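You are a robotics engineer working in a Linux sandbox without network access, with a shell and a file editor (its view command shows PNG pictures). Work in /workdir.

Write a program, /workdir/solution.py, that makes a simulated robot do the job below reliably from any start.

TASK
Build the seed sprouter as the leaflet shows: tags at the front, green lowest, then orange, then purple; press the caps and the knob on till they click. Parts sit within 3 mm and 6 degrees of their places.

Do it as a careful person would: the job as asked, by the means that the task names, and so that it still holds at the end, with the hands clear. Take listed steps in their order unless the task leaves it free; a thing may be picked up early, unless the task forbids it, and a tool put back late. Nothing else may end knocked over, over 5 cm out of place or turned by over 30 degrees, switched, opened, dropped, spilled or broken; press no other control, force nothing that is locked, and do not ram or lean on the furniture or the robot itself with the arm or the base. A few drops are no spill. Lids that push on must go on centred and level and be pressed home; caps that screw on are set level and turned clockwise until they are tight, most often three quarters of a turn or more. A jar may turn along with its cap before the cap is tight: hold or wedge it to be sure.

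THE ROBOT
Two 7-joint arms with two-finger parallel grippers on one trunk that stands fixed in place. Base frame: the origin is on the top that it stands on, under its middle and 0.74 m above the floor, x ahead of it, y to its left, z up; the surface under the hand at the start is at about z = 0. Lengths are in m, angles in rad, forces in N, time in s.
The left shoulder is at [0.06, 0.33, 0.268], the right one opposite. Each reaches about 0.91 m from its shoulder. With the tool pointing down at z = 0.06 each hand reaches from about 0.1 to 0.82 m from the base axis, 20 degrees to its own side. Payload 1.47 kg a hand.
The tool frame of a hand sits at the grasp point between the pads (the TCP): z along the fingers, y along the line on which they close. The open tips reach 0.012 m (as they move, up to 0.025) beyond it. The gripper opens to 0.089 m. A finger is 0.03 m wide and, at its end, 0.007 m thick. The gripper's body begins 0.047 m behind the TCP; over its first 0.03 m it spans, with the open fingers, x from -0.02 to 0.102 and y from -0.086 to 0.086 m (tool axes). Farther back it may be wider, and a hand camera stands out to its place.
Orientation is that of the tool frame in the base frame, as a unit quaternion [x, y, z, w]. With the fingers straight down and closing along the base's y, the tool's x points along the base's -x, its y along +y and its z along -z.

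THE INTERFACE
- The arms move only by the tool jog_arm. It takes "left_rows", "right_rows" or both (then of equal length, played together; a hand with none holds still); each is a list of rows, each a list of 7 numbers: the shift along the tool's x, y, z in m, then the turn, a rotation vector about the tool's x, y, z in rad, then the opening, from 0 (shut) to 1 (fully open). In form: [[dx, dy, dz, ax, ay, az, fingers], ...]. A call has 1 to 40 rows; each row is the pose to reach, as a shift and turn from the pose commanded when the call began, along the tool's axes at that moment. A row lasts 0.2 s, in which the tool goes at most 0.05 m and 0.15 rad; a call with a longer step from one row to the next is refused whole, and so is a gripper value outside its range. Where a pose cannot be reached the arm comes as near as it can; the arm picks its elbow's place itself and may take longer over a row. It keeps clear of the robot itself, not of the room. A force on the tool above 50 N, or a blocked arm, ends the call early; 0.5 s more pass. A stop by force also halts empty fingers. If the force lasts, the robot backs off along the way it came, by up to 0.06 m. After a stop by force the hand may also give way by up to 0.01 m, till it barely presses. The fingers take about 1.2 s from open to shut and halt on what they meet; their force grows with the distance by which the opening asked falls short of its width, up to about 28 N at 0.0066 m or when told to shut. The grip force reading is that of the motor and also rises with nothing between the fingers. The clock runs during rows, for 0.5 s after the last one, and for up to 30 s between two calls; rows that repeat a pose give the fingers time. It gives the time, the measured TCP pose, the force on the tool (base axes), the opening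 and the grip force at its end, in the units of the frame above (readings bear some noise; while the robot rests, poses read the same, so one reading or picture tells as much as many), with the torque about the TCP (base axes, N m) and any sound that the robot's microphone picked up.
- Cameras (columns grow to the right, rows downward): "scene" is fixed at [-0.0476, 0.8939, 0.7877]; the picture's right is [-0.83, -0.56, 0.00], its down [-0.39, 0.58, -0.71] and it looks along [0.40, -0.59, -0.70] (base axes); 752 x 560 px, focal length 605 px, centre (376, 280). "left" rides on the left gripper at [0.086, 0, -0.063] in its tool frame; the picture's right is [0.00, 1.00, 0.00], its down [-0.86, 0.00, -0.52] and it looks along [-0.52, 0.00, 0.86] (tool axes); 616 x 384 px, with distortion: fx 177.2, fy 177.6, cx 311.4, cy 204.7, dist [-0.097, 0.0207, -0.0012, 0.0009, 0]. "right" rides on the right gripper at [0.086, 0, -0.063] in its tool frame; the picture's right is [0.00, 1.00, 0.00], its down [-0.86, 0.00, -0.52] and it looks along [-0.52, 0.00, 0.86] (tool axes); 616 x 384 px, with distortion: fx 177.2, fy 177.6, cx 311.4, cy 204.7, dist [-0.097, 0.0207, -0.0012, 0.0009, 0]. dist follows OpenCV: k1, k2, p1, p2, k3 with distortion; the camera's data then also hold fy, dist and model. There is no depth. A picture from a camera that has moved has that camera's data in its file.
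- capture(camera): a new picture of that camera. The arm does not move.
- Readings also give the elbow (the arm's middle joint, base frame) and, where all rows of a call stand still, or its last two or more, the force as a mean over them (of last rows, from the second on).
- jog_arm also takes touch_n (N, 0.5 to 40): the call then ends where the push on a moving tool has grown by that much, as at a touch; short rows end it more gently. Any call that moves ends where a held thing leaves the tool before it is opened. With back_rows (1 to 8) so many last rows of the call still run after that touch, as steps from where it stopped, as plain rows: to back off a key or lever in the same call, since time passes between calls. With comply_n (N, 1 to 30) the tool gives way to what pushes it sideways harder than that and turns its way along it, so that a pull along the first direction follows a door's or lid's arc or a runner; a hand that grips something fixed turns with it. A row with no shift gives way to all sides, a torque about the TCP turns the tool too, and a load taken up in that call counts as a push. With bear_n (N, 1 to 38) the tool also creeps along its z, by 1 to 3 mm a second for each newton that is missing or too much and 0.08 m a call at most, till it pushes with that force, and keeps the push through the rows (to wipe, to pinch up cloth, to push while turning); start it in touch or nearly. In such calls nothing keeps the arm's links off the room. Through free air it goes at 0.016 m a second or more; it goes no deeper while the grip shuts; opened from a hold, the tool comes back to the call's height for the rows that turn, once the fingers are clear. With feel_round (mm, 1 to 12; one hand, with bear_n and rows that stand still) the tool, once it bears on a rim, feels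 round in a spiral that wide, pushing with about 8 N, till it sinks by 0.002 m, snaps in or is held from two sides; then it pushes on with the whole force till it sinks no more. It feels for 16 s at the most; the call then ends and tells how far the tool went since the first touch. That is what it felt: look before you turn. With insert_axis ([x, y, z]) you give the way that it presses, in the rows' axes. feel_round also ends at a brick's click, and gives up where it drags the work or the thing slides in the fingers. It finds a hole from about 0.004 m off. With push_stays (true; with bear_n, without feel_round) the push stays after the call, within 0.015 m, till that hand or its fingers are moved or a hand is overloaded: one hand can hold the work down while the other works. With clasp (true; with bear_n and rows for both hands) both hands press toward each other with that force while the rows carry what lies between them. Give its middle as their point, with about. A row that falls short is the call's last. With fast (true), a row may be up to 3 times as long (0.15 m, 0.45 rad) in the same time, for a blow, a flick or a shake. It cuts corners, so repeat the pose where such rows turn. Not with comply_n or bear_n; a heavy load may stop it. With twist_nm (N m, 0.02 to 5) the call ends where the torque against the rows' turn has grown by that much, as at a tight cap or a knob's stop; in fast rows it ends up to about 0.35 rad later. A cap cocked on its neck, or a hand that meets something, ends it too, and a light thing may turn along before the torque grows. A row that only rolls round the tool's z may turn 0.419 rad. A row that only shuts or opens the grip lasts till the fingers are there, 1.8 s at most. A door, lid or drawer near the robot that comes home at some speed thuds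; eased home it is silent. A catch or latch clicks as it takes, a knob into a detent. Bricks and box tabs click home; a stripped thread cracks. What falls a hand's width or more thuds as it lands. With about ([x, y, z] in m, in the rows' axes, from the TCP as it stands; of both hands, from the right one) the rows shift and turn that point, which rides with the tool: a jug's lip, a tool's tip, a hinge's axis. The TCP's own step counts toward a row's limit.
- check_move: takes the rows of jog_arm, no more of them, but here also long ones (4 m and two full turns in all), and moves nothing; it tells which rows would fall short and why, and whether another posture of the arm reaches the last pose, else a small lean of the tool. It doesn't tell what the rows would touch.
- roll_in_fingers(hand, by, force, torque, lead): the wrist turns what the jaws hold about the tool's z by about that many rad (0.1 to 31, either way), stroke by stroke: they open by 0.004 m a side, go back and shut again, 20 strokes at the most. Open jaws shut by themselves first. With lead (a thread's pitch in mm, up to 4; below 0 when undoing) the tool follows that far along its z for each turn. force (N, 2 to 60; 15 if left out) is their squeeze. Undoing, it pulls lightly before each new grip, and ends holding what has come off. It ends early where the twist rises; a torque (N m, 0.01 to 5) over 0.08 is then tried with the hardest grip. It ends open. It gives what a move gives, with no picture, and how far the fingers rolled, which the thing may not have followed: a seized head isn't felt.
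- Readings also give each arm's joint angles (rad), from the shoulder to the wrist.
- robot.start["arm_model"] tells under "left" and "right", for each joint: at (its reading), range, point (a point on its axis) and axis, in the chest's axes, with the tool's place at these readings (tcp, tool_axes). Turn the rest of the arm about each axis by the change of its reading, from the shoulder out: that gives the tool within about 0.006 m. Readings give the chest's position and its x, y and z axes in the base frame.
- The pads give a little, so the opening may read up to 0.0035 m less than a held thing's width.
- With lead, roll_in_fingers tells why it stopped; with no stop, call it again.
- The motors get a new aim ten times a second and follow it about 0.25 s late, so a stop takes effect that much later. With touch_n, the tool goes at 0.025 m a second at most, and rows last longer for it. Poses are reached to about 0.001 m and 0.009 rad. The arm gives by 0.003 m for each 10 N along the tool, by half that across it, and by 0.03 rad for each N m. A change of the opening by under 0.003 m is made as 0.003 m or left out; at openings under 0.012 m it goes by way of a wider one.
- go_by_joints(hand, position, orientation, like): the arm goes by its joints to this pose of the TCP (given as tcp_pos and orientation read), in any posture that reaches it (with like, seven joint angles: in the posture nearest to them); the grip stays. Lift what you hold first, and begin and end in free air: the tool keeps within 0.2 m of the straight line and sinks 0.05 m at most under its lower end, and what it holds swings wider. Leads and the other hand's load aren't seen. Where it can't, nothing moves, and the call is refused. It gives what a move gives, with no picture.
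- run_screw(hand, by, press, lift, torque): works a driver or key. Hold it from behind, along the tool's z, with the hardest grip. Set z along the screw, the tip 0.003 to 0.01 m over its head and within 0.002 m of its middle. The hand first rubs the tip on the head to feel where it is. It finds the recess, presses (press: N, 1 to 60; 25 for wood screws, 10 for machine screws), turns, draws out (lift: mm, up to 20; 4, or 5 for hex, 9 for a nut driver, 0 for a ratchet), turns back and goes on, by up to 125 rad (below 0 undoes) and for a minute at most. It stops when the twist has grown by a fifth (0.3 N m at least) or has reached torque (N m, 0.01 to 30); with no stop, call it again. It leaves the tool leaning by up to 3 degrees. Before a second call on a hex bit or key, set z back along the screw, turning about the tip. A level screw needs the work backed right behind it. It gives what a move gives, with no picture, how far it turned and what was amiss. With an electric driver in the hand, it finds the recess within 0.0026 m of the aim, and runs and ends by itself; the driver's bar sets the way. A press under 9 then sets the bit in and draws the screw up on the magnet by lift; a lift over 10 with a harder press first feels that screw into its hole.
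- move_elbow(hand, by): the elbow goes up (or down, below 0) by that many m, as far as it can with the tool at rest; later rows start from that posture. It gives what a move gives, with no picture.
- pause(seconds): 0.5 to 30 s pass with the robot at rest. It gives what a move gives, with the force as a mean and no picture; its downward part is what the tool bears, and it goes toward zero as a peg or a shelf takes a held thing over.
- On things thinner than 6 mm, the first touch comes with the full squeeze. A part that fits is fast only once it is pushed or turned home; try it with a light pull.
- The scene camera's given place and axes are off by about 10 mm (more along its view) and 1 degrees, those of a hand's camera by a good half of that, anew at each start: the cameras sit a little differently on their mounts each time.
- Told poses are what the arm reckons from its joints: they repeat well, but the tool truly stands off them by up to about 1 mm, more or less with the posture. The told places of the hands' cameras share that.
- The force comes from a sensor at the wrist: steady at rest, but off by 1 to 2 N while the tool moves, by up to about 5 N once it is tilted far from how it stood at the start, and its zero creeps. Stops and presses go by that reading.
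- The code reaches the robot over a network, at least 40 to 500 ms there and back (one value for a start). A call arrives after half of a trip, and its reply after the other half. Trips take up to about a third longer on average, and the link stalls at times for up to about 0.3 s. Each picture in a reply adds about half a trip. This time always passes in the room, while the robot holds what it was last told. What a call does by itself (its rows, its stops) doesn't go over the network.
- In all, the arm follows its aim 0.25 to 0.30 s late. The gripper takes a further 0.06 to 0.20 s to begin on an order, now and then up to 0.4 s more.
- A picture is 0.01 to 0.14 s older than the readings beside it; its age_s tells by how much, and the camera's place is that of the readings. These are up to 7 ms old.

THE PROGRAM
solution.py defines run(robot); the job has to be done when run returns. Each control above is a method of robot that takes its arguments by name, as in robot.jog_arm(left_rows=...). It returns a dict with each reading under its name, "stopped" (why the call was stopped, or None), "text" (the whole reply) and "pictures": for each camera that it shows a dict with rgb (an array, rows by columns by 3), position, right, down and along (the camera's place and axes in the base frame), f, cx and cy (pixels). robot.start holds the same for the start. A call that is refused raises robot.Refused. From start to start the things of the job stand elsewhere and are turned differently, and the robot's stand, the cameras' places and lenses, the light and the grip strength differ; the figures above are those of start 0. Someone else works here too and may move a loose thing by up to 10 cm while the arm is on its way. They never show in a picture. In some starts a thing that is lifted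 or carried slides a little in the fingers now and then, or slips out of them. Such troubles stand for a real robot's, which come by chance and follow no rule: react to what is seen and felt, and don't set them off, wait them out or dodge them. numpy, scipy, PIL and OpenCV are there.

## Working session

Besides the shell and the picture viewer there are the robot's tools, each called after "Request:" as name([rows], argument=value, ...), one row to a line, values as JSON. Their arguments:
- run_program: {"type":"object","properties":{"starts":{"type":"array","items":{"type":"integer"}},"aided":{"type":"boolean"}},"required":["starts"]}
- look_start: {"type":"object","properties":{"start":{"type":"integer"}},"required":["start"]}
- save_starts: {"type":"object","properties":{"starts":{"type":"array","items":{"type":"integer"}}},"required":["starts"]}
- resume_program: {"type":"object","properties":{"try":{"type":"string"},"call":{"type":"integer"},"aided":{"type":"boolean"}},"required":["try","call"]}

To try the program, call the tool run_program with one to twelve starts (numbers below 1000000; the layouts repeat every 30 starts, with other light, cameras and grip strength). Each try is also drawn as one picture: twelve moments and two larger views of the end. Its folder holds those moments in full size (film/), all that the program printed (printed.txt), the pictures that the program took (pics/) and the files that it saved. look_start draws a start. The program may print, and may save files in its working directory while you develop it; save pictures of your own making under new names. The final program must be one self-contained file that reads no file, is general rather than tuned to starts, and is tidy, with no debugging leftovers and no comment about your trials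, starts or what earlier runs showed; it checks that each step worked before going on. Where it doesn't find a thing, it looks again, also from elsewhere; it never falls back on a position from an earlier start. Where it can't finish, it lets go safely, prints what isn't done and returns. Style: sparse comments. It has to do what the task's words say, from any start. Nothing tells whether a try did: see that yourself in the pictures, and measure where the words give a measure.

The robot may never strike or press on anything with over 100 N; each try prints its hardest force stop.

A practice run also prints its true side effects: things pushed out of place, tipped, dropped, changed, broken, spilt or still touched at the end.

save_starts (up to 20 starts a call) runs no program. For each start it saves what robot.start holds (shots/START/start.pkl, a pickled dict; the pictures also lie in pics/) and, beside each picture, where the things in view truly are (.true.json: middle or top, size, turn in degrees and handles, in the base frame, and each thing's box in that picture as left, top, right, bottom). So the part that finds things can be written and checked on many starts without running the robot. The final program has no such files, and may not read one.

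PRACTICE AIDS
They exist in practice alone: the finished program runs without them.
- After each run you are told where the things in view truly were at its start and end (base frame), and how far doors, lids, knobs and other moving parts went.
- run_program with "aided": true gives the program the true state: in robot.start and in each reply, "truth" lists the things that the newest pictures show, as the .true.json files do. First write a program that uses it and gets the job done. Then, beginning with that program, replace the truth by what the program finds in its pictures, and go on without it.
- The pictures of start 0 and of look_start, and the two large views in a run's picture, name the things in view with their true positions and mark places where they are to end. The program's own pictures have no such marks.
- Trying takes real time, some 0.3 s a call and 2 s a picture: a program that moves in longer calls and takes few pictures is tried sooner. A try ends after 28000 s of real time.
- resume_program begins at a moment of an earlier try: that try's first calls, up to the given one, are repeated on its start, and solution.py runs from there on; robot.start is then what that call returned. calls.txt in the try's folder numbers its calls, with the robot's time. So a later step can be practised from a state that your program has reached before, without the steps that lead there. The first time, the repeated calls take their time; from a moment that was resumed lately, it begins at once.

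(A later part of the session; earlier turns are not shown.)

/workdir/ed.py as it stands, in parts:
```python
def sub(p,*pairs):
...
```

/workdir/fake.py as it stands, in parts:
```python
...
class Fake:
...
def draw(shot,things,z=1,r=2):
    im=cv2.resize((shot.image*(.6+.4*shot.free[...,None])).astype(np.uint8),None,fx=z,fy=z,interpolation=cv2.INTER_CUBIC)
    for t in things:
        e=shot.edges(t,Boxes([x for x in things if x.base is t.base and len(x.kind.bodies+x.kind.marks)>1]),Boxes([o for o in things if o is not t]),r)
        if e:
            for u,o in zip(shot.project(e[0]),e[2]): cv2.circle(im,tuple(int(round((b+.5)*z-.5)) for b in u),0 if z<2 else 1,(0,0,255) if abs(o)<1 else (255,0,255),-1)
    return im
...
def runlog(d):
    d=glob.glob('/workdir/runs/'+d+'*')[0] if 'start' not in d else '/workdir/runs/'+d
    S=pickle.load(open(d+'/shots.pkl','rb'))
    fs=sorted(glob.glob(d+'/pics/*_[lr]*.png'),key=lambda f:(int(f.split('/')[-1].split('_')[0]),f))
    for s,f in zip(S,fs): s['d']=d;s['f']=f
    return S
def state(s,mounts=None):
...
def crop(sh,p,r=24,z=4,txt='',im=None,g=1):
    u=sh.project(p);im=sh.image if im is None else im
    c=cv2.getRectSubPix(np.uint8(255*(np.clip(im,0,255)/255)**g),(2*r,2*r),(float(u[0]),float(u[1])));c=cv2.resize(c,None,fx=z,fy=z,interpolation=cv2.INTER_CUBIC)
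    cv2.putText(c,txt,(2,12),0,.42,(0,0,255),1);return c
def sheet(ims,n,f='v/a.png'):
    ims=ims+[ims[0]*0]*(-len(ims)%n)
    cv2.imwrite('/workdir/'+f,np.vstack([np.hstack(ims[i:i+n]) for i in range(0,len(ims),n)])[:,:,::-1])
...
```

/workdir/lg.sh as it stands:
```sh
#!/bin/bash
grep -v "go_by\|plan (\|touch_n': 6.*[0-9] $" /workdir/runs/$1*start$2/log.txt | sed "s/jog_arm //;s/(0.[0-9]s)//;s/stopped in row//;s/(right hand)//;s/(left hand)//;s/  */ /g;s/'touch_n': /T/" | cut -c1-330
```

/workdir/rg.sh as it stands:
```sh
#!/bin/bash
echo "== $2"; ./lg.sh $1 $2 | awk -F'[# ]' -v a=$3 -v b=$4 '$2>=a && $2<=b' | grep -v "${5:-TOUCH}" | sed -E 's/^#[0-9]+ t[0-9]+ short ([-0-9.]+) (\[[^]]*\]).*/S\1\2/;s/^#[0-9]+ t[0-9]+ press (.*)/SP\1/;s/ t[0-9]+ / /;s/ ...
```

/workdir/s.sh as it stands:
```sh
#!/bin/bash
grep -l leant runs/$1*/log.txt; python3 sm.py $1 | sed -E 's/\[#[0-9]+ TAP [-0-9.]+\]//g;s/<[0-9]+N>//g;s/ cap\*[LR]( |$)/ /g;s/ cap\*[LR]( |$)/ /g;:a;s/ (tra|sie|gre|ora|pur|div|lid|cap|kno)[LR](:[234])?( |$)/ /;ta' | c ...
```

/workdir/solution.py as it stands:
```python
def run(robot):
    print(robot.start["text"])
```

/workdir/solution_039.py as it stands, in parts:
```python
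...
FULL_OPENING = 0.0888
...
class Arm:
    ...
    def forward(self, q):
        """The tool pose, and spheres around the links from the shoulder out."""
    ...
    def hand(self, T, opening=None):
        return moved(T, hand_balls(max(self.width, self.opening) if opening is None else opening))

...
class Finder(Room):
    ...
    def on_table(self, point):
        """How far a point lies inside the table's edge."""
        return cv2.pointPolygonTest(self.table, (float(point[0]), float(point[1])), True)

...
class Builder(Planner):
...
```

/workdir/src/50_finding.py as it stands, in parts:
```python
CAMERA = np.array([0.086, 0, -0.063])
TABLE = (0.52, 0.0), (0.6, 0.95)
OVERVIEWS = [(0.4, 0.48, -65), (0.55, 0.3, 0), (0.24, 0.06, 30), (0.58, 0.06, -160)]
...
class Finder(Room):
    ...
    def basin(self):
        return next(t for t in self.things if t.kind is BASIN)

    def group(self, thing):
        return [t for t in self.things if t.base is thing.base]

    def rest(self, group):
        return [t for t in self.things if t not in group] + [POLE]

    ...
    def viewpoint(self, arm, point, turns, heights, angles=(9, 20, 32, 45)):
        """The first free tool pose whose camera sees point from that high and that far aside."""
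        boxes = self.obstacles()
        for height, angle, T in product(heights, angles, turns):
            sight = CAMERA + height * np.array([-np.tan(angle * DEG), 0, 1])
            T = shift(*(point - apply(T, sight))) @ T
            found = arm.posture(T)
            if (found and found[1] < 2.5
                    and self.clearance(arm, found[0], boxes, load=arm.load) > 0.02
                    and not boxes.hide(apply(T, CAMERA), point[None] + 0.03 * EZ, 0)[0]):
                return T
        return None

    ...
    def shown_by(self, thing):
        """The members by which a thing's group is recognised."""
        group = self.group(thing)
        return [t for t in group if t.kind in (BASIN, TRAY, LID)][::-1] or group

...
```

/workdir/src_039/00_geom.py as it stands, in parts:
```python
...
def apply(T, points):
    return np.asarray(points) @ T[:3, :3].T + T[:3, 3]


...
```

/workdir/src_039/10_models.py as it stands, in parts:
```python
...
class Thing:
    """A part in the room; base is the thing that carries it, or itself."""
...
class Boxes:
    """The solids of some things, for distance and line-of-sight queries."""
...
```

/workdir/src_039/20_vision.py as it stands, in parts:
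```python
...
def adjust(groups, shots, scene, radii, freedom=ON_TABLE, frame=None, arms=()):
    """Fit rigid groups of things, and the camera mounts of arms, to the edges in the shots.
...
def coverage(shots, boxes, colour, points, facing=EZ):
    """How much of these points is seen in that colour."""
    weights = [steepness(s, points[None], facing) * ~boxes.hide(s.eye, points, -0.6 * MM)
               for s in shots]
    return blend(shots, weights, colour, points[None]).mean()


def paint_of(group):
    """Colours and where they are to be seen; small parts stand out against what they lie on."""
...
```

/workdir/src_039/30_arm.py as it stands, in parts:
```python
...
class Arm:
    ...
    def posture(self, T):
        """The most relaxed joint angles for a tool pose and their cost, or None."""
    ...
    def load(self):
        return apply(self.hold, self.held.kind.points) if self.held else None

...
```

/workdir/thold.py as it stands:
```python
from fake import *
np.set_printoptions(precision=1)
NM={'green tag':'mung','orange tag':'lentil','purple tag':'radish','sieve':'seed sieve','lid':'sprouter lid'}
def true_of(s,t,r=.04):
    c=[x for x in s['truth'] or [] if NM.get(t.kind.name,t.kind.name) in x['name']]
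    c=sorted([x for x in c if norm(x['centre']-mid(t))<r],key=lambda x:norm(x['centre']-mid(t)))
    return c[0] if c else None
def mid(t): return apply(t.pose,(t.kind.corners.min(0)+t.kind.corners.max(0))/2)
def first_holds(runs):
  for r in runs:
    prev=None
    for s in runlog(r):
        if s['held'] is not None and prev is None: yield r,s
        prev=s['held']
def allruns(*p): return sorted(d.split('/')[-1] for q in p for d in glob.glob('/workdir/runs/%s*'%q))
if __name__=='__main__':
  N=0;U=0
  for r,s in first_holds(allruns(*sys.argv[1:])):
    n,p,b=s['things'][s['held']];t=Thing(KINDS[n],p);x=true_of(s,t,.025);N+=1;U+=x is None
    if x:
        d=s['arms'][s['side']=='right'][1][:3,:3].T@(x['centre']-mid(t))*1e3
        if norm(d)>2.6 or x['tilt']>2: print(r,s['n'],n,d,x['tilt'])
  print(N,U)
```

Request:
resume_program(try="039_start163", call=567)

```text
start 163: the program ran to its end; ended at 1268 s after 0 calls; force stops 0; side effects: none; picture: runs/040_start163/film.png
truly, at the start (base frame, m): sprouter basin middle [0.453, 0.151, 0.023], turned -82.0 degrees; sprouting tray middle [0.317, 0.338, 0.021], turned -92.0 degrees; seed sieve middle [0.257, 0.049, 0.014], turned -177.0 degrees; sieve divider middle [0.5, -0.224, 0.017], turned -98.0 degrees; mung tag middle [0.591, -0.148, 0.019], turned -98.0 degrees; sprouting tray middle [0.486, 0.323, 0.021], turned -85.0 degrees; seed sieve middle [0.48, -0.021, 0.014], turned 108.0 degrees; sieve divider middle [0.54, -0.229, 0.017], turned -98.0 degrees; lentil tag middle [0.512, -0.137, 0.019], turned -98.0 degrees; seed sieve middle [0.253, -0.104, 0.014], turned -93.0 degrees; sieve divider middle [0.58, -0.234, 0.017], turned -98.0 degrees; radish tag middle [0.551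, -0.143, 0.019], turned -98.0 degrees; sprouting tray middle [0.277, 0.512, 0.021], turned -75.0 degrees; sprouter lid middle [0.547, 0.523, 0.013], turned -7.0 degrees; siphon cap middle [0.314, 0.227, 0.008], turned -143.0 degrees; siphon cap middle [0.292, 0.126, 0.008], turned 5.0 degrees
truly, at the end (base frame, m): sprouter basin middle [0.453, 0.151, 0.023], turned -82.0 degrees; sprouting tray middle [0.441, 0.149, 0.095], turned -82.0 degrees; seed sieve middle [0.454, 0.152, 0.092], turned -82.0 degrees; sieve divider middle [0.453, 0.152, 0.06], turned -82.0 degrees; mung tag middle [0.376, 0.14, 0.064], turned 98.0 degrees; sprouting tray middle [0.441, 0.15, 0.06], turned -82.0 degrees; seed sieve middle [0.453, 0.152, 0.057], turned -82.0 degrees; sieve divider middle [0.454, 0.152, 0.095], turned -82.0 degrees; lentil tag middle [0.376, 0.14, 0.099], turned -82.0 degrees; seed sieve middle [0.454, 0.15, 0.127], turned -82.0 degrees; sieve divider middle [0.579, -0.234, 0.017], turned -98.0 degrees; radish tag middle [0.55, -0.143, 0.019], turned -98.0 degrees; sprouting tray middle [0.441, 0.149, 0.13], turned -82.0 degrees; sprouter lid middle [0.547, 0.523, 0.013], turned -7.0 degrees; siphon cap middle [0.16, 0.013, 0.012], turned -180.0 degrees; siphon cap middle [0.483, 0.129, 0.056], turned -157.0 degrees
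clock: 1268.0
left_tcp_pos: [0.4405, 0.3295, 0.3402]
left_orientation: [0.881, -0.473, -0.002, -0.001]
left_wrist_force: [0.2, 0.2, 0.2]
left_ft_torque: [0.0, -0.01, 0.0]
left_gripper_width: 0.089
left_grip_force: 0.0
left_joint angles: [0.344, -0.346, -0.281, 2.051, -0.098, 1.428, -0.892]
left_elbow: [0.016, 0.361, 0.5609]
right_tcp_pos: [0.2353, -0.6938, 0.2567]
right_orientation: [-0.652, 0.758, -0.004, 0.0]
right_wrist_force: [2.1, 0.8, 0.1]
right_ft_torque: [-0.09, 0.29, 0.02]
right_gripper_width: 0.089
right_grip_force: 0.0
right_joint angles: [-0.234, -0.358, -0.791, 2.206, -0.271, 1.197, 0.829]
right_elbow: [-0.0151, -0.3509, 0.555]
right joints allow a turn about the tool's z of: [2.269, -4.538]
chest position: [-0.0001, 0.0, 0.2683]
chest axes: [[1.0, -0.0001, 0.0], [0.0001, 1.0, 0.0], [0.0, 0.0, 1.0]]
heard: thud
```

View /workdir/v/a.png

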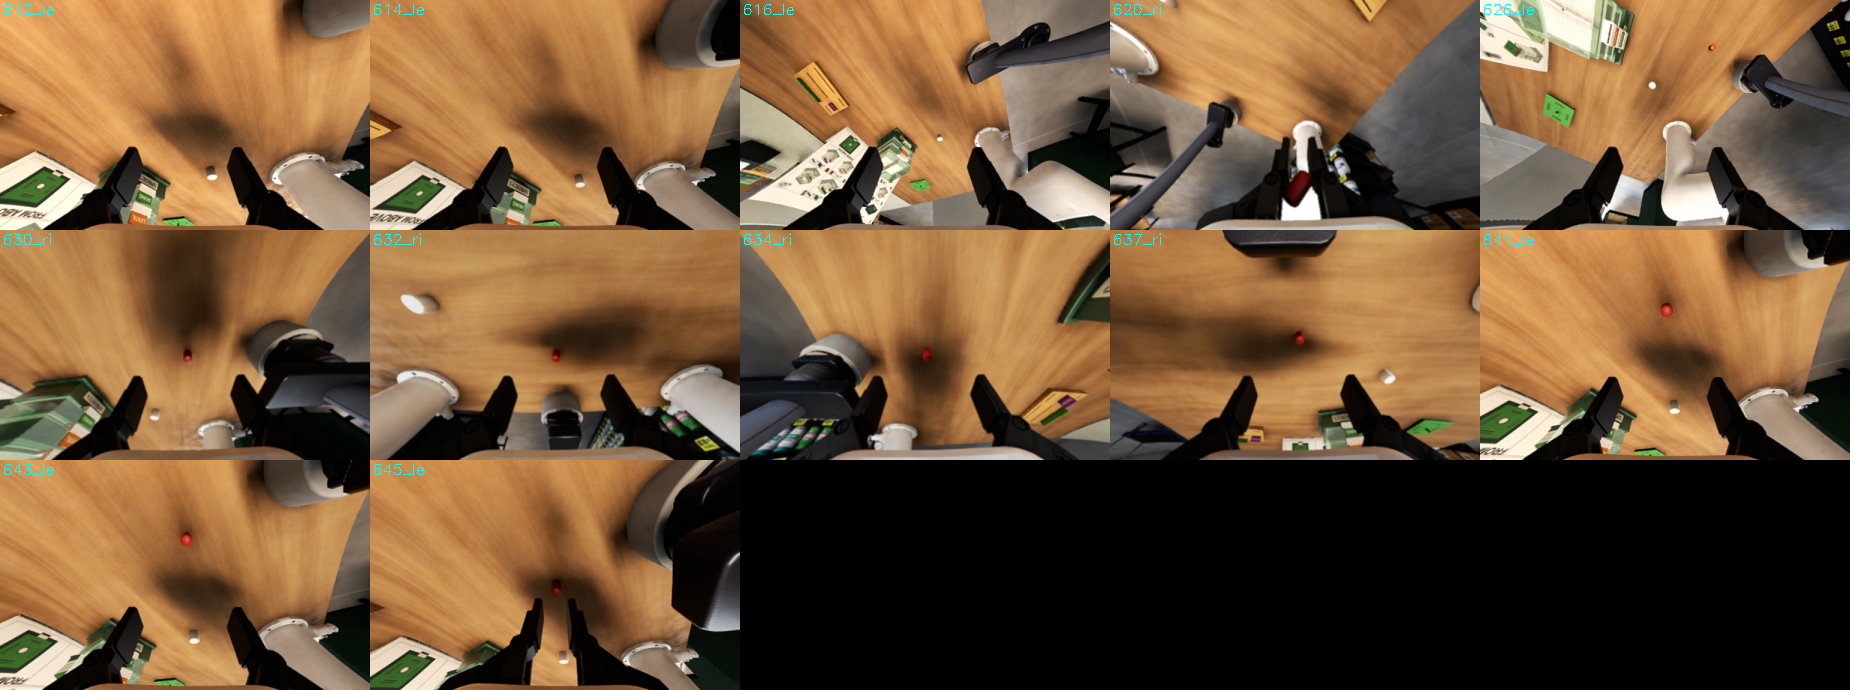

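Request:
resume_program(try="039_start163", call=568)

```text
start 163: the program ran to its end; ended at 1272 s after 0 calls; force stops 1, the hardest at 80 N; side effects: pills was pushed out of place; picture: runs/041_start163/film.png
truly, at the start (base frame, m): sprouter basin middle [0.453, 0.151, 0.023], turned -82.0 degrees; sprouting tray middle [0.317, 0.338, 0.021], turned -92.0 degrees; seed sieve middle [0.257, 0.049, 0.014], turned -177.0 degrees; sieve divider middle [0.5, -0.224, 0.017], turned -98.0 degrees; mung tag middle [0.591, -0.148, 0.019], turned -98.0 degrees; sprouting tray middle [0.486, 0.323, 0.021], turned -85.0 degrees; seed sieve middle [0.48, -0.021, 0.014], turned 108.0 degrees; sieve divider middle [0.54, -0.229, 0.017], turned -98.0 degrees; lentil tag middle [0.512, -0.137, 0.019], turned -98.0 degrees; seed sieve middle [0.253, -0.104, 0.014], turned -93.0 degrees; sieve divider middle [0.58, -0.234, 0.017], turned -98.0 degrees; radish tag middle [0.551, -0.143, 0.019], turned -98.0 degrees; sprouting tray middle [0.277, 0.512, 0.021], turned -75.0 degrees; sprouter lid middle [0.547, 0.523, 0.013], turned -7.0 degrees; siphon cap middle [0.314, 0.227, 0.008], turned -143.0 degrees; siphon cap middle [0.292, 0.126, 0.008], turned 5.0 degrees
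truly, at the end (base frame, m): sprouter basin middle [0.453, 0.151, 0.023], turned -82.0 degrees; sprouting tray middle [0.441, 0.149, 0.095], turned -82.0 degrees; seed sieve middle [0.454, 0.152, 0.092], turned -82.0 degrees; mung tag middle [0.376, 0.14, 0.064], turned 98.0 degrees; sprouting tray middle [0.441, 0.15, 0.06], turned -82.0 degrees; seed sieve middle [0.453, 0.152, 0.057], turned -82.0 degrees; lentil tag middle [0.376, 0.14, 0.099], turned -82.0 degrees; seed sieve middle [0.454, 0.15, 0.127], turned -82.0 degrees; sieve divider middle [0.579, -0.234, 0.017], turned -98.0 degrees; radish tag middle [0.55, -0.143, 0.019], turned -98.0 degrees; sprouting tray middle [0.441, 0.149, 0.13], turned -82.0 degrees; sprouter lid middle [0.547, 0.523, 0.013], turned -7.0 degrees; siphon cap middle [0.16, 0.013, 0.012], turned -180.0 degrees; lid knob middle [0.252, 0.208, 0.012], turned 165.0 degrees; fibre bottle middle [-0.19, -0.797, 0.283], turned -164.0 degrees; leaflet middle [0.693, 0.161, 0.133], turned -91.0 degrees
clock: 1272.3
left_tcp_pos: [0.4407, 0.3292, 0.3403]
left_orientation: [0.88, -0.474, -0.002, -0.001]
left_wrist_force: [0.4, 0.4, 0.3]
left_ft_torque: [-0.03, 0.01, 0.0]
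left_gripper_width: 0.089
left_grip_force: 0.0
left_joint angles: [0.344, -0.346, -0.281, 2.051, -0.098, 1.428, -0.894]
left_elbow: [0.016, 0.361, 0.5609]
right_tcp_pos: [-0.1033, -0.6954, 0.2207]
right_orientation: [-0.192, 0.981, -0.01, 0.005]
right_wrist_force: [6.1, -2.4, -2.4]
right_ft_torque: [-0.08, 0.22, 0.24]
right_gripper_width: 0.089
right_grip_force: 0.8
right_joint angles: [-0.806, -0.51, -1.058, 2.285, -0.463, 1.154, 1.145]
right_elbow: [-0.0571, -0.2749, 0.536]
right joints allow a turn about the tool's z of: [2.094, -4.712]
chest position: [-0.0002, 0.0001, 0.2683]
chest axes: [[1.0, -0.0009, 0.0], [0.0009, 1.0, 0.0001], [0.0, -0.0001, 1.0]]
stops so far: 1, the hardest at 80 N
stopped in row 19 (right hand): the force on the tool passed its limit at 80 N (the readings are from after the stop); the commanded pose is now the measured one
```

```bash
cd /workdir; ls runs/039_start163/pics | wc -l; python3 - <<'E'
import pickle,numpy as np
L=pickle.load(open('layouts.pkl','rb'))
for k in sorted(L):
    th,tab=L[k];tab=tab[:,0]
    P=np.array([p[:2,3] for n,p,b in th if n!='leaflet'])
    print(k,'table',(tab.min(0)*100).round(),(tab.max(0)*100).round(),'parts',(P.min(0)*100).round(),(P.max(0)*100).round())
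E
```

```text
276
0 table [ -8. -43.] [75. 83.] parts [ 15. -23.] [46. 60.]
1 table [ -3. -59.] [80. 68.] parts [ 11. -37.] [66. 43.]
2 table [ -4. -49.] [80. 79.] parts [ 19. -22.] [64. 50.]
3 table [ -4. -59.] [80. 68.] parts [ 14. -33.] [62. 43.]
4 table [ -8. -64.] [75. 64.] parts [ 11. -40.] [59. 40.]
5 table [ -8. -62.] [112.  86.] parts [ 12. -32.] [74. 47.]
6 table [ -4. -49.] [80. 79.] parts [ 22. -23.] [60. 55.]
7 table [ -4. -48.] [80. 79.] parts [ 13. -23.] [61. 58.]
8 table [ -3. -48.] [80. 78.] parts [ 19. -27.] [56. 57.]
9 table [ -8. -44.] [75. 83.] parts [ 10. -17.] [48. 60.]
10 table [ -3. -38.] [80. 88.] parts [ 17. -11.] [53. 69.]
11 table [ -8. -43.] [75. 84.] parts [ 10. -20.] [55. 63.]
12 table [ -4. -68.] [80. 59.] parts [ 14. -39.] [53. 37.]
13 table [ -4. -48.] [80. 79.] parts [ 19. -23.] [59. 52.]
14 table [ -3. -48.] [80. 78.] parts [ 10. -24.] [55. 57.]
15 table [ -4. -89.] [80. 38.] parts [ 16. -62.] [67. 16.]
16 table [ -3. -48.] [80. 78.] parts [ 20. -21.] [59. 52.]
17 table [ -4. -89.] [80. 38.] parts [ 14. -63.] [55. 14.]
18 table [ -8. -69.] [70. 59.] parts [ 10. -46.] [55. 37.]
19 table [-8.  5.] [110.  85.] parts [  9. -26.] [68. 47.]
20 table [ -4. -69.] [80. 59.] parts [ 16. -44.] [60. 35.]
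21 table [ -3. -48.] [80. 78.] parts [ 15. -27.] [53. 55.]
22 table [ -4. -38.] [80. 89.] parts [ 16. -15.] [52. 65.]
23 table [ -8. -61.] [109.  84.] parts [  7. -29.] [70. 54.]
24 table [ -4. -48.] [80. 79.] parts [ 15. -24.] [60. 56.]
25 table [ -4. -48.] [80. 78.] parts [ 16. -26.] [52. 49.]
26 table [ -3. -58.] [80. 68.] parts [ 16. -36.] [62. 46.]
27 table [ -4. -58.] [80. 68.] parts [ 11. -37.] [50. 47.]
28 table [ -4. -38.] [80. 89.] parts [ 20. -10.] [52. 66.]
29 table [ -8. -45.] [112.  38.] parts [ 16. -24.] [87. 19.]
```

```bash
cd /workdir && cp solution_039.py solution.py && cat > tout.py <<'E'
from thold import *
np.set_printoptions(precision=2)
from collections import defaultdict
R=defaultdict(list);TB={}
for d in sorted(glob.glob('runs/0[23]*/shots.pkl')):
    if int(d[5:8])<22: continue
    n=int(d.split('start')[1].split('/')[0]);S=pickle.load(open(d,'rb'))
    S=[s for s in S if s.get('table') is not None]
    if not S: continue
    W=Builder(Fake(n));W.table=TB[n%30]=S[-1]['table']
    for s in S:
        for a,(q,p,w) in zip(W.arms,s['arms']):
            B=np.vstack([a.forward(q)[1][5:],a.hand(p,FULL_OPENING)[[12,13,14,15,16,17,18,-1,-2,-5,-6,-9,-10,-11]]])
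            out=max(b[3]-W.on_table(b) for b in B);E=a.forward(q)[1][3:5]
            R[n%30].append((out,a.side==s['side'],*p[:3,3],max(b[3]-W.on_table(b) for b in E)))
for k in sorted(R):
    A=np.array(R[k]);w=A[A[:,1]==1];r=A[A[:,1]==0];t=TB[k][:,0]
    print(k,t.min(0),t.max(0),'work',w[w[:,0].argmax()][[0,2,3,4]],'rest',r[r[:,0].argmax()][[0,2,3,4]],'elbow %.2f'%A[:,5].max())
pickle.dump(TB,open('tables.pkl','wb'))
E
python3 tout.py
python3 - <<'E'
import cv2,numpy as np,glob
ims=[]
for n in (0,5,10,13,15,17,18,19,22,23,28,29):
    im=cv2.resize(cv2.imread(glob.glob('/workdir/shots/%d/pics/*scene.png'%n)[0]),(470,350),interpolation=cv2.INTER_AREA);cv2.putText(im,str(n),(4,20),0,.7,(0,255,255),2);ims.append(im)
cv2.imwrite('/workdir/v/a.png',np.vstack([np.hstack(ims[i:i+4]) for i in range(0,12,4)]))
E
```

```text
0 [-0.08 -0.44] [0.75 0.83] work [ 0.09  0.57 -0.24  0.07] rest [ 0.17  0.4  -0.49  0.34] elbow 0.20
1 [-0.04 -0.58] [0.8  0.68] work [0.02 0.45 0.42 0.07] rest [-0.03  0.4  -0.49  0.34] elbow 0.19
2 [-0.03 -0.48] [0.8  0.78] work [0.04 0.2  0.47 0.21] rest [ 0.11  0.4  -0.49  0.34] elbow 0.21
3 [-0.03 -0.59] [0.8  0.68] work [ 0.16  0.33 -0.47  0.07] rest [-0.08  0.4   0.49  0.34] elbow 0.22
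4 [-0.08 -0.64] [0.75 0.64] work [ 0.13  0.35 -0.5   0.07] rest [ 0.07  0.33 -0.6   0.34] elbow 0.17
5 [-0.08 -0.61] [1.12 0.86] work [0.16 0.42 0.59 0.07] rest [ 0.17  0.33 -0.6   0.34] elbow 0.22
6 [-0.04 -0.48] [0.8  0.79] work [ 0.08  0.44 -0.32  0.07] rest [ 0.23  0.33 -0.6   0.34] elbow 0.18
7 [-0.04 -0.48] [0.8  0.78] work [-0.03  0.22  0.53  0.16] rest [ 0.11  0.41 -0.49  0.34] elbow 0.14
8 [-0.04 -0.48] [0.8  0.78] work [0.03 0.13 0.02 0.22] rest [ 0.22  0.33 -0.6   0.34] elbow 0.17
9 [-0.08 -0.44] [0.75 0.83] work [ 0.14  0.51 -0.32  0.07] rest [ 0.17  0.41 -0.49  0.34] elbow 0.19
10 [-0.03 -0.38] [0.8  0.88] work [ 0.14  0.54 -0.27  0.07] rest [ 0.21  0.4  -0.49  0.34] elbow 0.20
11 [-0.08 -0.43] [0.75 0.83] work [ 0.14  0.56 -0.32  0.07] rest [ 0.12  0.4  -0.49  0.34] elbow 0.11
12 [-0.04 -0.68] [0.8  0.59] work [ 0.09  0.33 -0.5   0.07] rest [0.1  0.33 0.6  0.34] elbow 0.14
13 [-0.03 -0.48] [0.8  0.78] work [ 0.03  0.36 -0.27  0.07] rest [ 0.1   0.4  -0.49  0.34] elbow 0.17
14 [-0.04 -0.48] [0.8  0.78] work [ 0.14  0.36 -0.37  0.07] rest [ 0.09  0.4  -0.49  0.34] elbow 0.18
15 [-0.04 -0.89] [0.8  0.38] work [0.17 0.43 0.27 0.07] rest [0.32 0.33 0.6  0.34] elbow 0.23
16 [-0.04 -0.48] [0.8  0.78] work [ 0.13  0.36 -0.37  0.07] rest [ 0.08  0.35 -0.37  0.1 ] elbow 0.22
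17 [-0.04 -0.89] [0.8  0.38] work [0.16 0.43 0.29 0.07] rest [0.29 0.33 0.6  0.34] elbow 0.23
18 [-0.08 -0.69] [0.7  0.58] work [0.14 0.45 0.45 0.07] rest [ 0.    0.65 -0.16  0.33] elbow 0.13
19 [-0.08 -0.61] [1.1  0.85] work [ 0.72  0.64 -0.57  0.33] rest [ 0.51  0.19 -0.19  0.33] elbow 0.67
20 [-0.04 -0.68] [0.8  0.58] work [0.13 0.46 0.61 0.33] rest [ 0.04  0.2  -0.61  0.33] elbow 0.24
21 [-0.04 -0.48] [0.8  0.78] work [0.13 0.16 0.31 0.33] rest [ 0.2   0.33 -0.6   0.34] elbow 0.30
22 [-0.04 -0.38] [0.8  0.88] work [ 0.15  0.59 -0.27  0.07] rest [ 0.21  0.4  -0.49  0.34] elbow 0.27
23 [-0.08 -0.61] [1.1  0.85] work [ 0.17  0.34 -0.37  0.07] rest [ 0.13  0.4  -0.49  0.34] elbow 0.29
24 [-0.04 -0.48] [0.8  0.78] work [ 0.17  0.58 -0.37  0.07] rest [ 0.08  0.35 -0.37  0.1 ] elbow 0.15
25 [-0.03 -0.48] [0.8  0.78] work [ 0.07  0.61 -0.29  0.07] rest [ 0.1   0.4  -0.49  0.34] elbow 0.23
26 [-0.04 -0.59] [0.8  0.68] work [ 0.14  0.2  -0.61  0.33] rest [-0.    0.33  0.6   0.34] elbow 0.23
27 [-0.03 -0.58] [0.8  0.68] work [ 0.14  0.2  -0.61  0.33] rest [ 0.11  0.64 -0.6   0.33] elbow 0.21
28 [-0.04 -0.38] [0.8  0.89] work [ 0.15  0.54 -0.27  0.07] rest [ 0.28  0.33 -0.6   0.34] elbow 0.26
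29 [-0.08 -0.45] [1.12 0.39] work [0.14 0.46 0.24 0.07] rest [0.2  0.4  0.49 0.34] elbow 0.23
```

View /workdir/v/a.png

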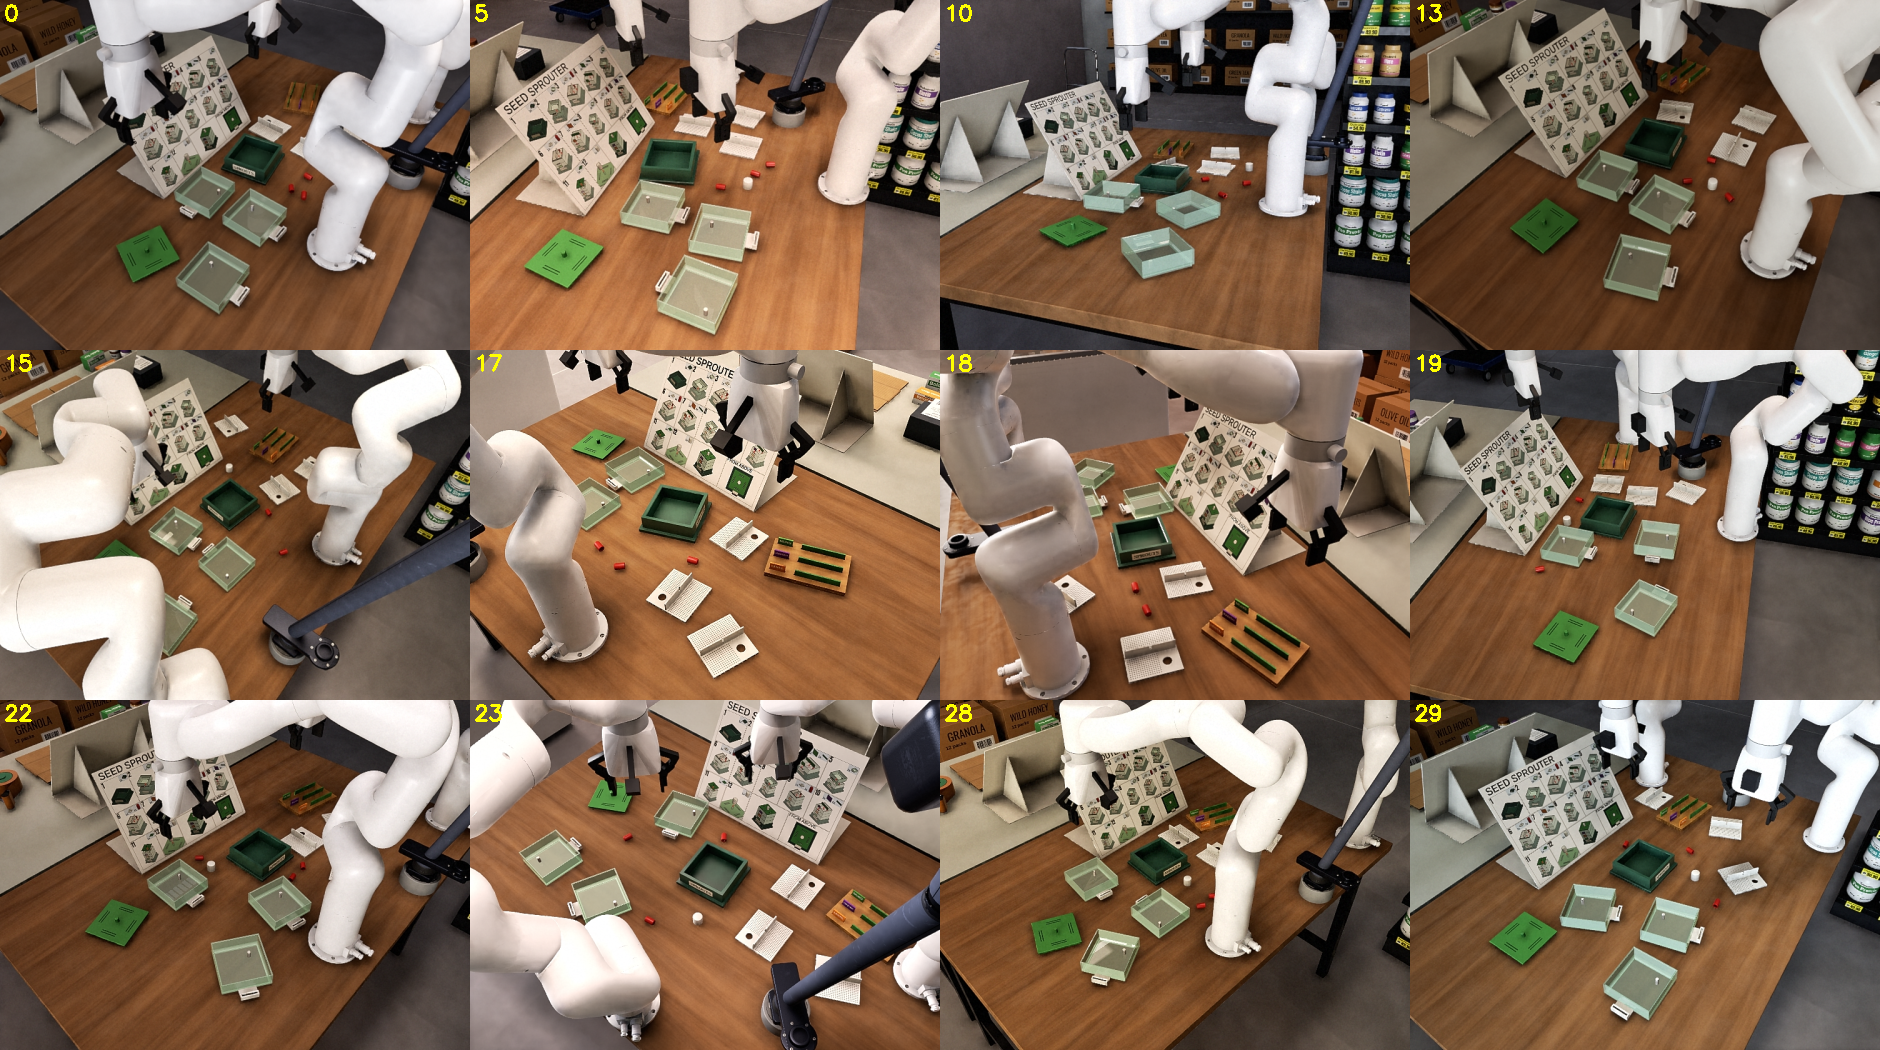

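```bash
cd /workdir && python3 - <<'E'
from ed import sub
sub('src/50_finding.py','''            found = arm.posture(T)
            if (found and found[1] < 2.5
''','''            found = arm.posture(T)
            if (found and found[1] < 2.5
                    and min(map(self.on_table, (T[:3, 3], apply(T, CAMERA)))) > -OVERHANG
''','''TABLE = (0.52''','''# The room is unknown beyond the table, so a hand looks from no farther out than this.
OVERHANG = 0.08
TABLE = (0.52''')
E
./build.sh dev_log.py
```

```text
(no output)
```

Request:
run_program(starts=[156,165], aided=true)

```text
start 156: the program ran to its end; ended at 731 s after 296 calls; force stops 0; side effects: none; picture: runs/042_start156/film.png
truly, at the start (base frame, m): sprouter basin middle [0.417, 0.129, 0.023], turned -91.0 degrees; sprouting tray middle [0.237, 0.333, 0.021], turned 106.0 degrees; seed sieve middle [0.251, 0.086, 0.014], turned -95.0 degrees; sieve divider middle [0.513, -0.227, 0.017], turned -65.0 degrees; mung tag middle [0.548, -0.114, 0.019], turned -65.0 degrees; sprouting tray middle [0.492, 0.3, 0.021], turned -88.0 degrees; seed sieve middle [0.448, -0.015, 0.014], turned -95.0 degrees; sieve divider middle [0.549, -0.21, 0.017], turned -65.0 degrees; lentil tag middle [0.475, -0.149, 0.019], turned -65.0 degrees; seed sieve middle [0.273, -0.069, 0.014], turned -82.0 degrees; sieve divider middle [0.585, -0.193, 0.017], turned -65.0 degrees; radish tag middle [0.512, -0.132, 0.019], turned -65.0 degrees; sprouting tray middle [0.23, 0.533, 0.021], turned 148.0 degrees; sprouter lid middle [0.596, 0.552, 0.013], turned -166.0 degrees; siphon cap middle [0.515, 0.422, 0.008], turned 27.0 degrees; siphon cap middle [0.536, 0.088, 0.008], turned 152.0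 degrees
truly, at the end (base frame, m): sprouter basin middle [0.417, 0.129, 0.023], turned -91.0 degrees; sprouting tray middle [0.652, 0.548, 0.033], turned -79.0 degrees; seed sieve middle [0.251, 0.086, 0.014], turned -95.0 degrees; sieve divider middle [0.513, -0.227, 0.017], turned -65.0 degrees; mung tag middle [0.339, 0.131, 0.064], turned -92.0 degrees; sprouting tray middle [0.404, 0.129, 0.06], turned -91.0 degrees; seed sieve middle [0.417, 0.129, 0.057], turned -91.0 degrees; sieve divider middle [0.549, -0.21, 0.017], turned -65.0 degrees; lentil tag middle [0.475, -0.149, 0.019], turned -65.0 degrees; seed sieve middle [0.273, -0.069, 0.014], turned -82.0 degrees; sieve divider middle [0.417, 0.129, 0.06], turned 89.0 degrees; radish tag middle [0.512, -0.132, 0.019], turned -65.0 degrees; sprouting tray middle [0.23, 0.533, 0.021], turned 148.0 degrees; sprouter lid middle [0.595, 0.552, 0.013], turned -166.0 degrees; siphon cap middle [0.449, -0.35, 0.012], turned 109.0 degrees; siphon cap middle [0.35, -0.3, 0.012], turned -59.0 degrees
Stopped: the basin is nowhere to be seen. Not done: tray, sieve, cap, orange tag, divider, tray, sieve, cap, purple tag, divider, lid, knob.

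start 165: the program ran to its end; ended at 1965 s after 944 calls; force stops 0; side effects: none; picture: runs/042_start165/film.png
truly, at the start (base frame, m): sprouter basin middle [0.405, -0.256, 0.023], turned 173.0 degrees; sprouting tray middle [0.279, -0.076, 0.021], turned 86.0 degrees; seed sieve middle [0.322, -0.424, 0.014], turned 74.0 degrees; sieve divider middle [0.425, -0.62, 0.017], turned -90.0 degrees; mung tag middle [0.505, -0.533, 0.019], turned -90.0 degrees; sprouting tray middle [0.45, -0.067, 0.021], turned -86.0 degrees; seed sieve middle [0.67, -0.583, 0.014], turned 72.0 degrees; sieve divider middle [0.465, -0.62, 0.017], turned -90.0 degrees; lentil tag middle [0.425, -0.533, 0.019], turned -90.0 degrees; seed sieve middle [0.279, -0.577, 0.014], turned -93.0 degrees; sieve divider middle [0.505, -0.62, 0.017], turned -90.0 degrees; radish tag middle [0.465, -0.533, 0.019], turned -90.0 degrees; sprouting tray middle [0.276, 0.148, 0.021], turned 5.0 degrees; sprouter lid middle [0.531, 0.123, 0.013], turned -177.0 degrees; siphon cap middle [0.29, -0.314, 0.008], turned -29.0 degrees; siphon cap middle [0.382, 0.118, 0.008], turned -121.0 degrees
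truly, at the end (base frame, m): sprouter basin middle [0.405, -0.256, 0.023], turned 174.0 degrees; sprouting tray middle [0.406, -0.243, 0.095], turned 174.0 degrees; seed sieve middle [0.404, -0.256, 0.057], turned 174.0 degrees; sprouting tray middle [0.406, -0.243, 0.06], turned 174.0 degrees; seed sieve middle [0.405, -0.255, 0.127], turned 174.0 degrees; sieve divider middle [0.405, -0.255, 0.095], turned -6.0 degrees; seed sieve middle [0.405, -0.255, 0.092], turned 174.0 degrees; radish tag middle [0.413, -0.177, 0.134], turned -6.0 degrees; sprouting tray middle [0.406, -0.243, 0.13], turned 174.0 degrees; sprouter lid middle [0.404, -0.255, 0.157], turned -6.0 degrees; siphon cap middle [0.376, -0.278, 0.126], turned 55.0 degrees; siphon cap middle [0.376, -0.279, 0.091], turned -83.0 degrees; lid knob middle [0.404, -0.255, 0.167], turned 33.0 degrees; slotted parts board middle [0.465, -0.595, 0.007], turned -90.0 degrees
Setback: the tray does not go in.
Setback: the cap left the fingers.
Setback: the orange tag left the fingers.
Setback: the tray does not go in.
Setback: the tray does not go in.
The sprouter is built.
```

```bash
cd /workdir && ./s.sh 042; grep -h "basin" runs/042_start156/log.txt | cut -c1-90 | head -50
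```

```text
042_start156 labelTrue cap*R traL^^^^^^^^^^^^^[#293 STOPPED the basin is nowhere to be seen] t731
042_start165 labelTrue cap*L^x[found z7 t90 e2 t88] traR:20(7.7){#167 0.41 -1 3 9}{#182 0.39 1 3 5}[#211 tray does not go in] traR:2{#228 0.79 -0 4 -17}{#230 0.69 -1 3 -17} sieR:7{#252 0.88 -1 6 -7}{#254 0.89 -1 6 -7}{#269 0.88 -1 10 -11} capR^x[found z7 t90 e238 t0][moved #295 312 2.36] capR<thud>[#339 cap left the fingers]^x[found z7 t90 e225 t0] capR:12 divR:2(5.2) sieR{#533 0.92 -1 8 6}{#535 0.94 -2 8 5} oraR[#600 orange tag left the fingers]^x[found z24 t17 e1 t17] ora*R traR:20(9.2){#673 0.36 -2 4 23}{#688 0.41 -2 3 18}[#717 tray does not go in] traR:20(10.0){#734 0.49 3 4 -0}{#749 0.35 -0 5 16}[#778 tray does not go in] traL:3{#799 0.38 -2 -0 7} t1965
#42 t103 face basin True 18 (0.0s)
#42 t103 study_basin [array([-4.07,  6.12,  2.39, -4.49, -0.82, -4.82]), array([ -3.11,  -
#154 t409 refine basin 0.877 [-0.37  0.31  0.35]
#163 t425 refine basin 0.945 [-0.3   0.    0.78]
#174 t441 refine basin 0.914 [ 0.6   0.07 -0.95]
#179 t453 refine basin 0.921 [-0.18 -0.42 -0.28]
#195 t488 refine basin 0.83 [ 0.6  -0.25  0.6 ]
#223 t546 refine basin 0.983 [ 0.58 -0.4  -1.23]
#228 t558 refine basin 0.987 [-0.32  0.24 -0.28]
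#239 t583 refine basin 0.938 [0.57 0.04 0.62]
#244 t595 refine basin 0.939 [-0.28  0.23 -0.08]
#257 t625 refine basin 0.455 [-1.2  -0.15 -0.05]
#293 t719 STOPPED the basin is nowhere to be seen
```

```bash
cd /workdir && ./rg.sh 042 156 250 270; cat > t156.py <<'E'
from thold import *
np.set_printoptions(precision=2)
S=runlog('042_start156');ims=[];i2=[];i3=[]
for s in [s for s in S if 257<=s['n']<=263]:
    W,sh=state(s);g=W.group(W.basin);scene=W.rest(g)
    tr=[Thing(t.kind,t.pose) for t in W.shown_by(W.basin)]
    sup=adjust([tr],[sh],scene,(7,4,2,2))
    print(s['n'],sh.arm.gains,sup,[(e[0],round(coverage([sh],Boxes(scene),*e),2)) for e in paint_of(tr)])
    ims.append(crop(sh,W.basin.middle,110,2,str(s['n']),im=draw(sh,tr+[sh.arm.held])))
    i2.append(crop(sh,W.basin.middle,110,2,im=cv2.imread(s['f'])[:,:,::-1]))
    i3.append(crop(sh,W.basin.middle,110,2,im=np.dstack([sh.colours['wood'],sh.colours['white'],sh.colours['pale']])*255))
sheet(ims+i2+i3,4)
E
python3 t156.py
```

```text
== 156
#257 hold 0.785 [ 0.22 0.64 -2.31]
#257 refine basin 0.455 [-1.2 -0.15 -0.05]
#259 rate tray 0 [416.43 129.09 60. ] 
#261 rate tray 0 [417.59 129.14 60. ] 
#261 overlook 0.417 0.129 
#263 overlook 0.47 0.2 
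#265 overlook 0.2 0.2 
#267 overlook 0.47 -0.2 
#267 overlook 0.75 0.2 
#270 overlook 0.2 -0.2 
257 [1.   1.03 1.06] [np.float64(0.43356643356643354)] [('pale', np.float64(0.47)), ('wood', np.float64(0.38))]
259 [1.   1.03 1.06] [np.float64(0.7966101694915254)] [('pale', np.float64(0.74)), ('wood', np.float64(0.41))]
261 [1.   1.03 1.06] [np.float64(0.6854838709677419)] [('pale', np.float64(0.66)), ('wood', np.float64(0.38))]
263 [1.   1.03 1.06] [np.float64(0.8823529411764706)] [('pale', np.float64(0.71)), ('wood', np.float64(0.37))]
```

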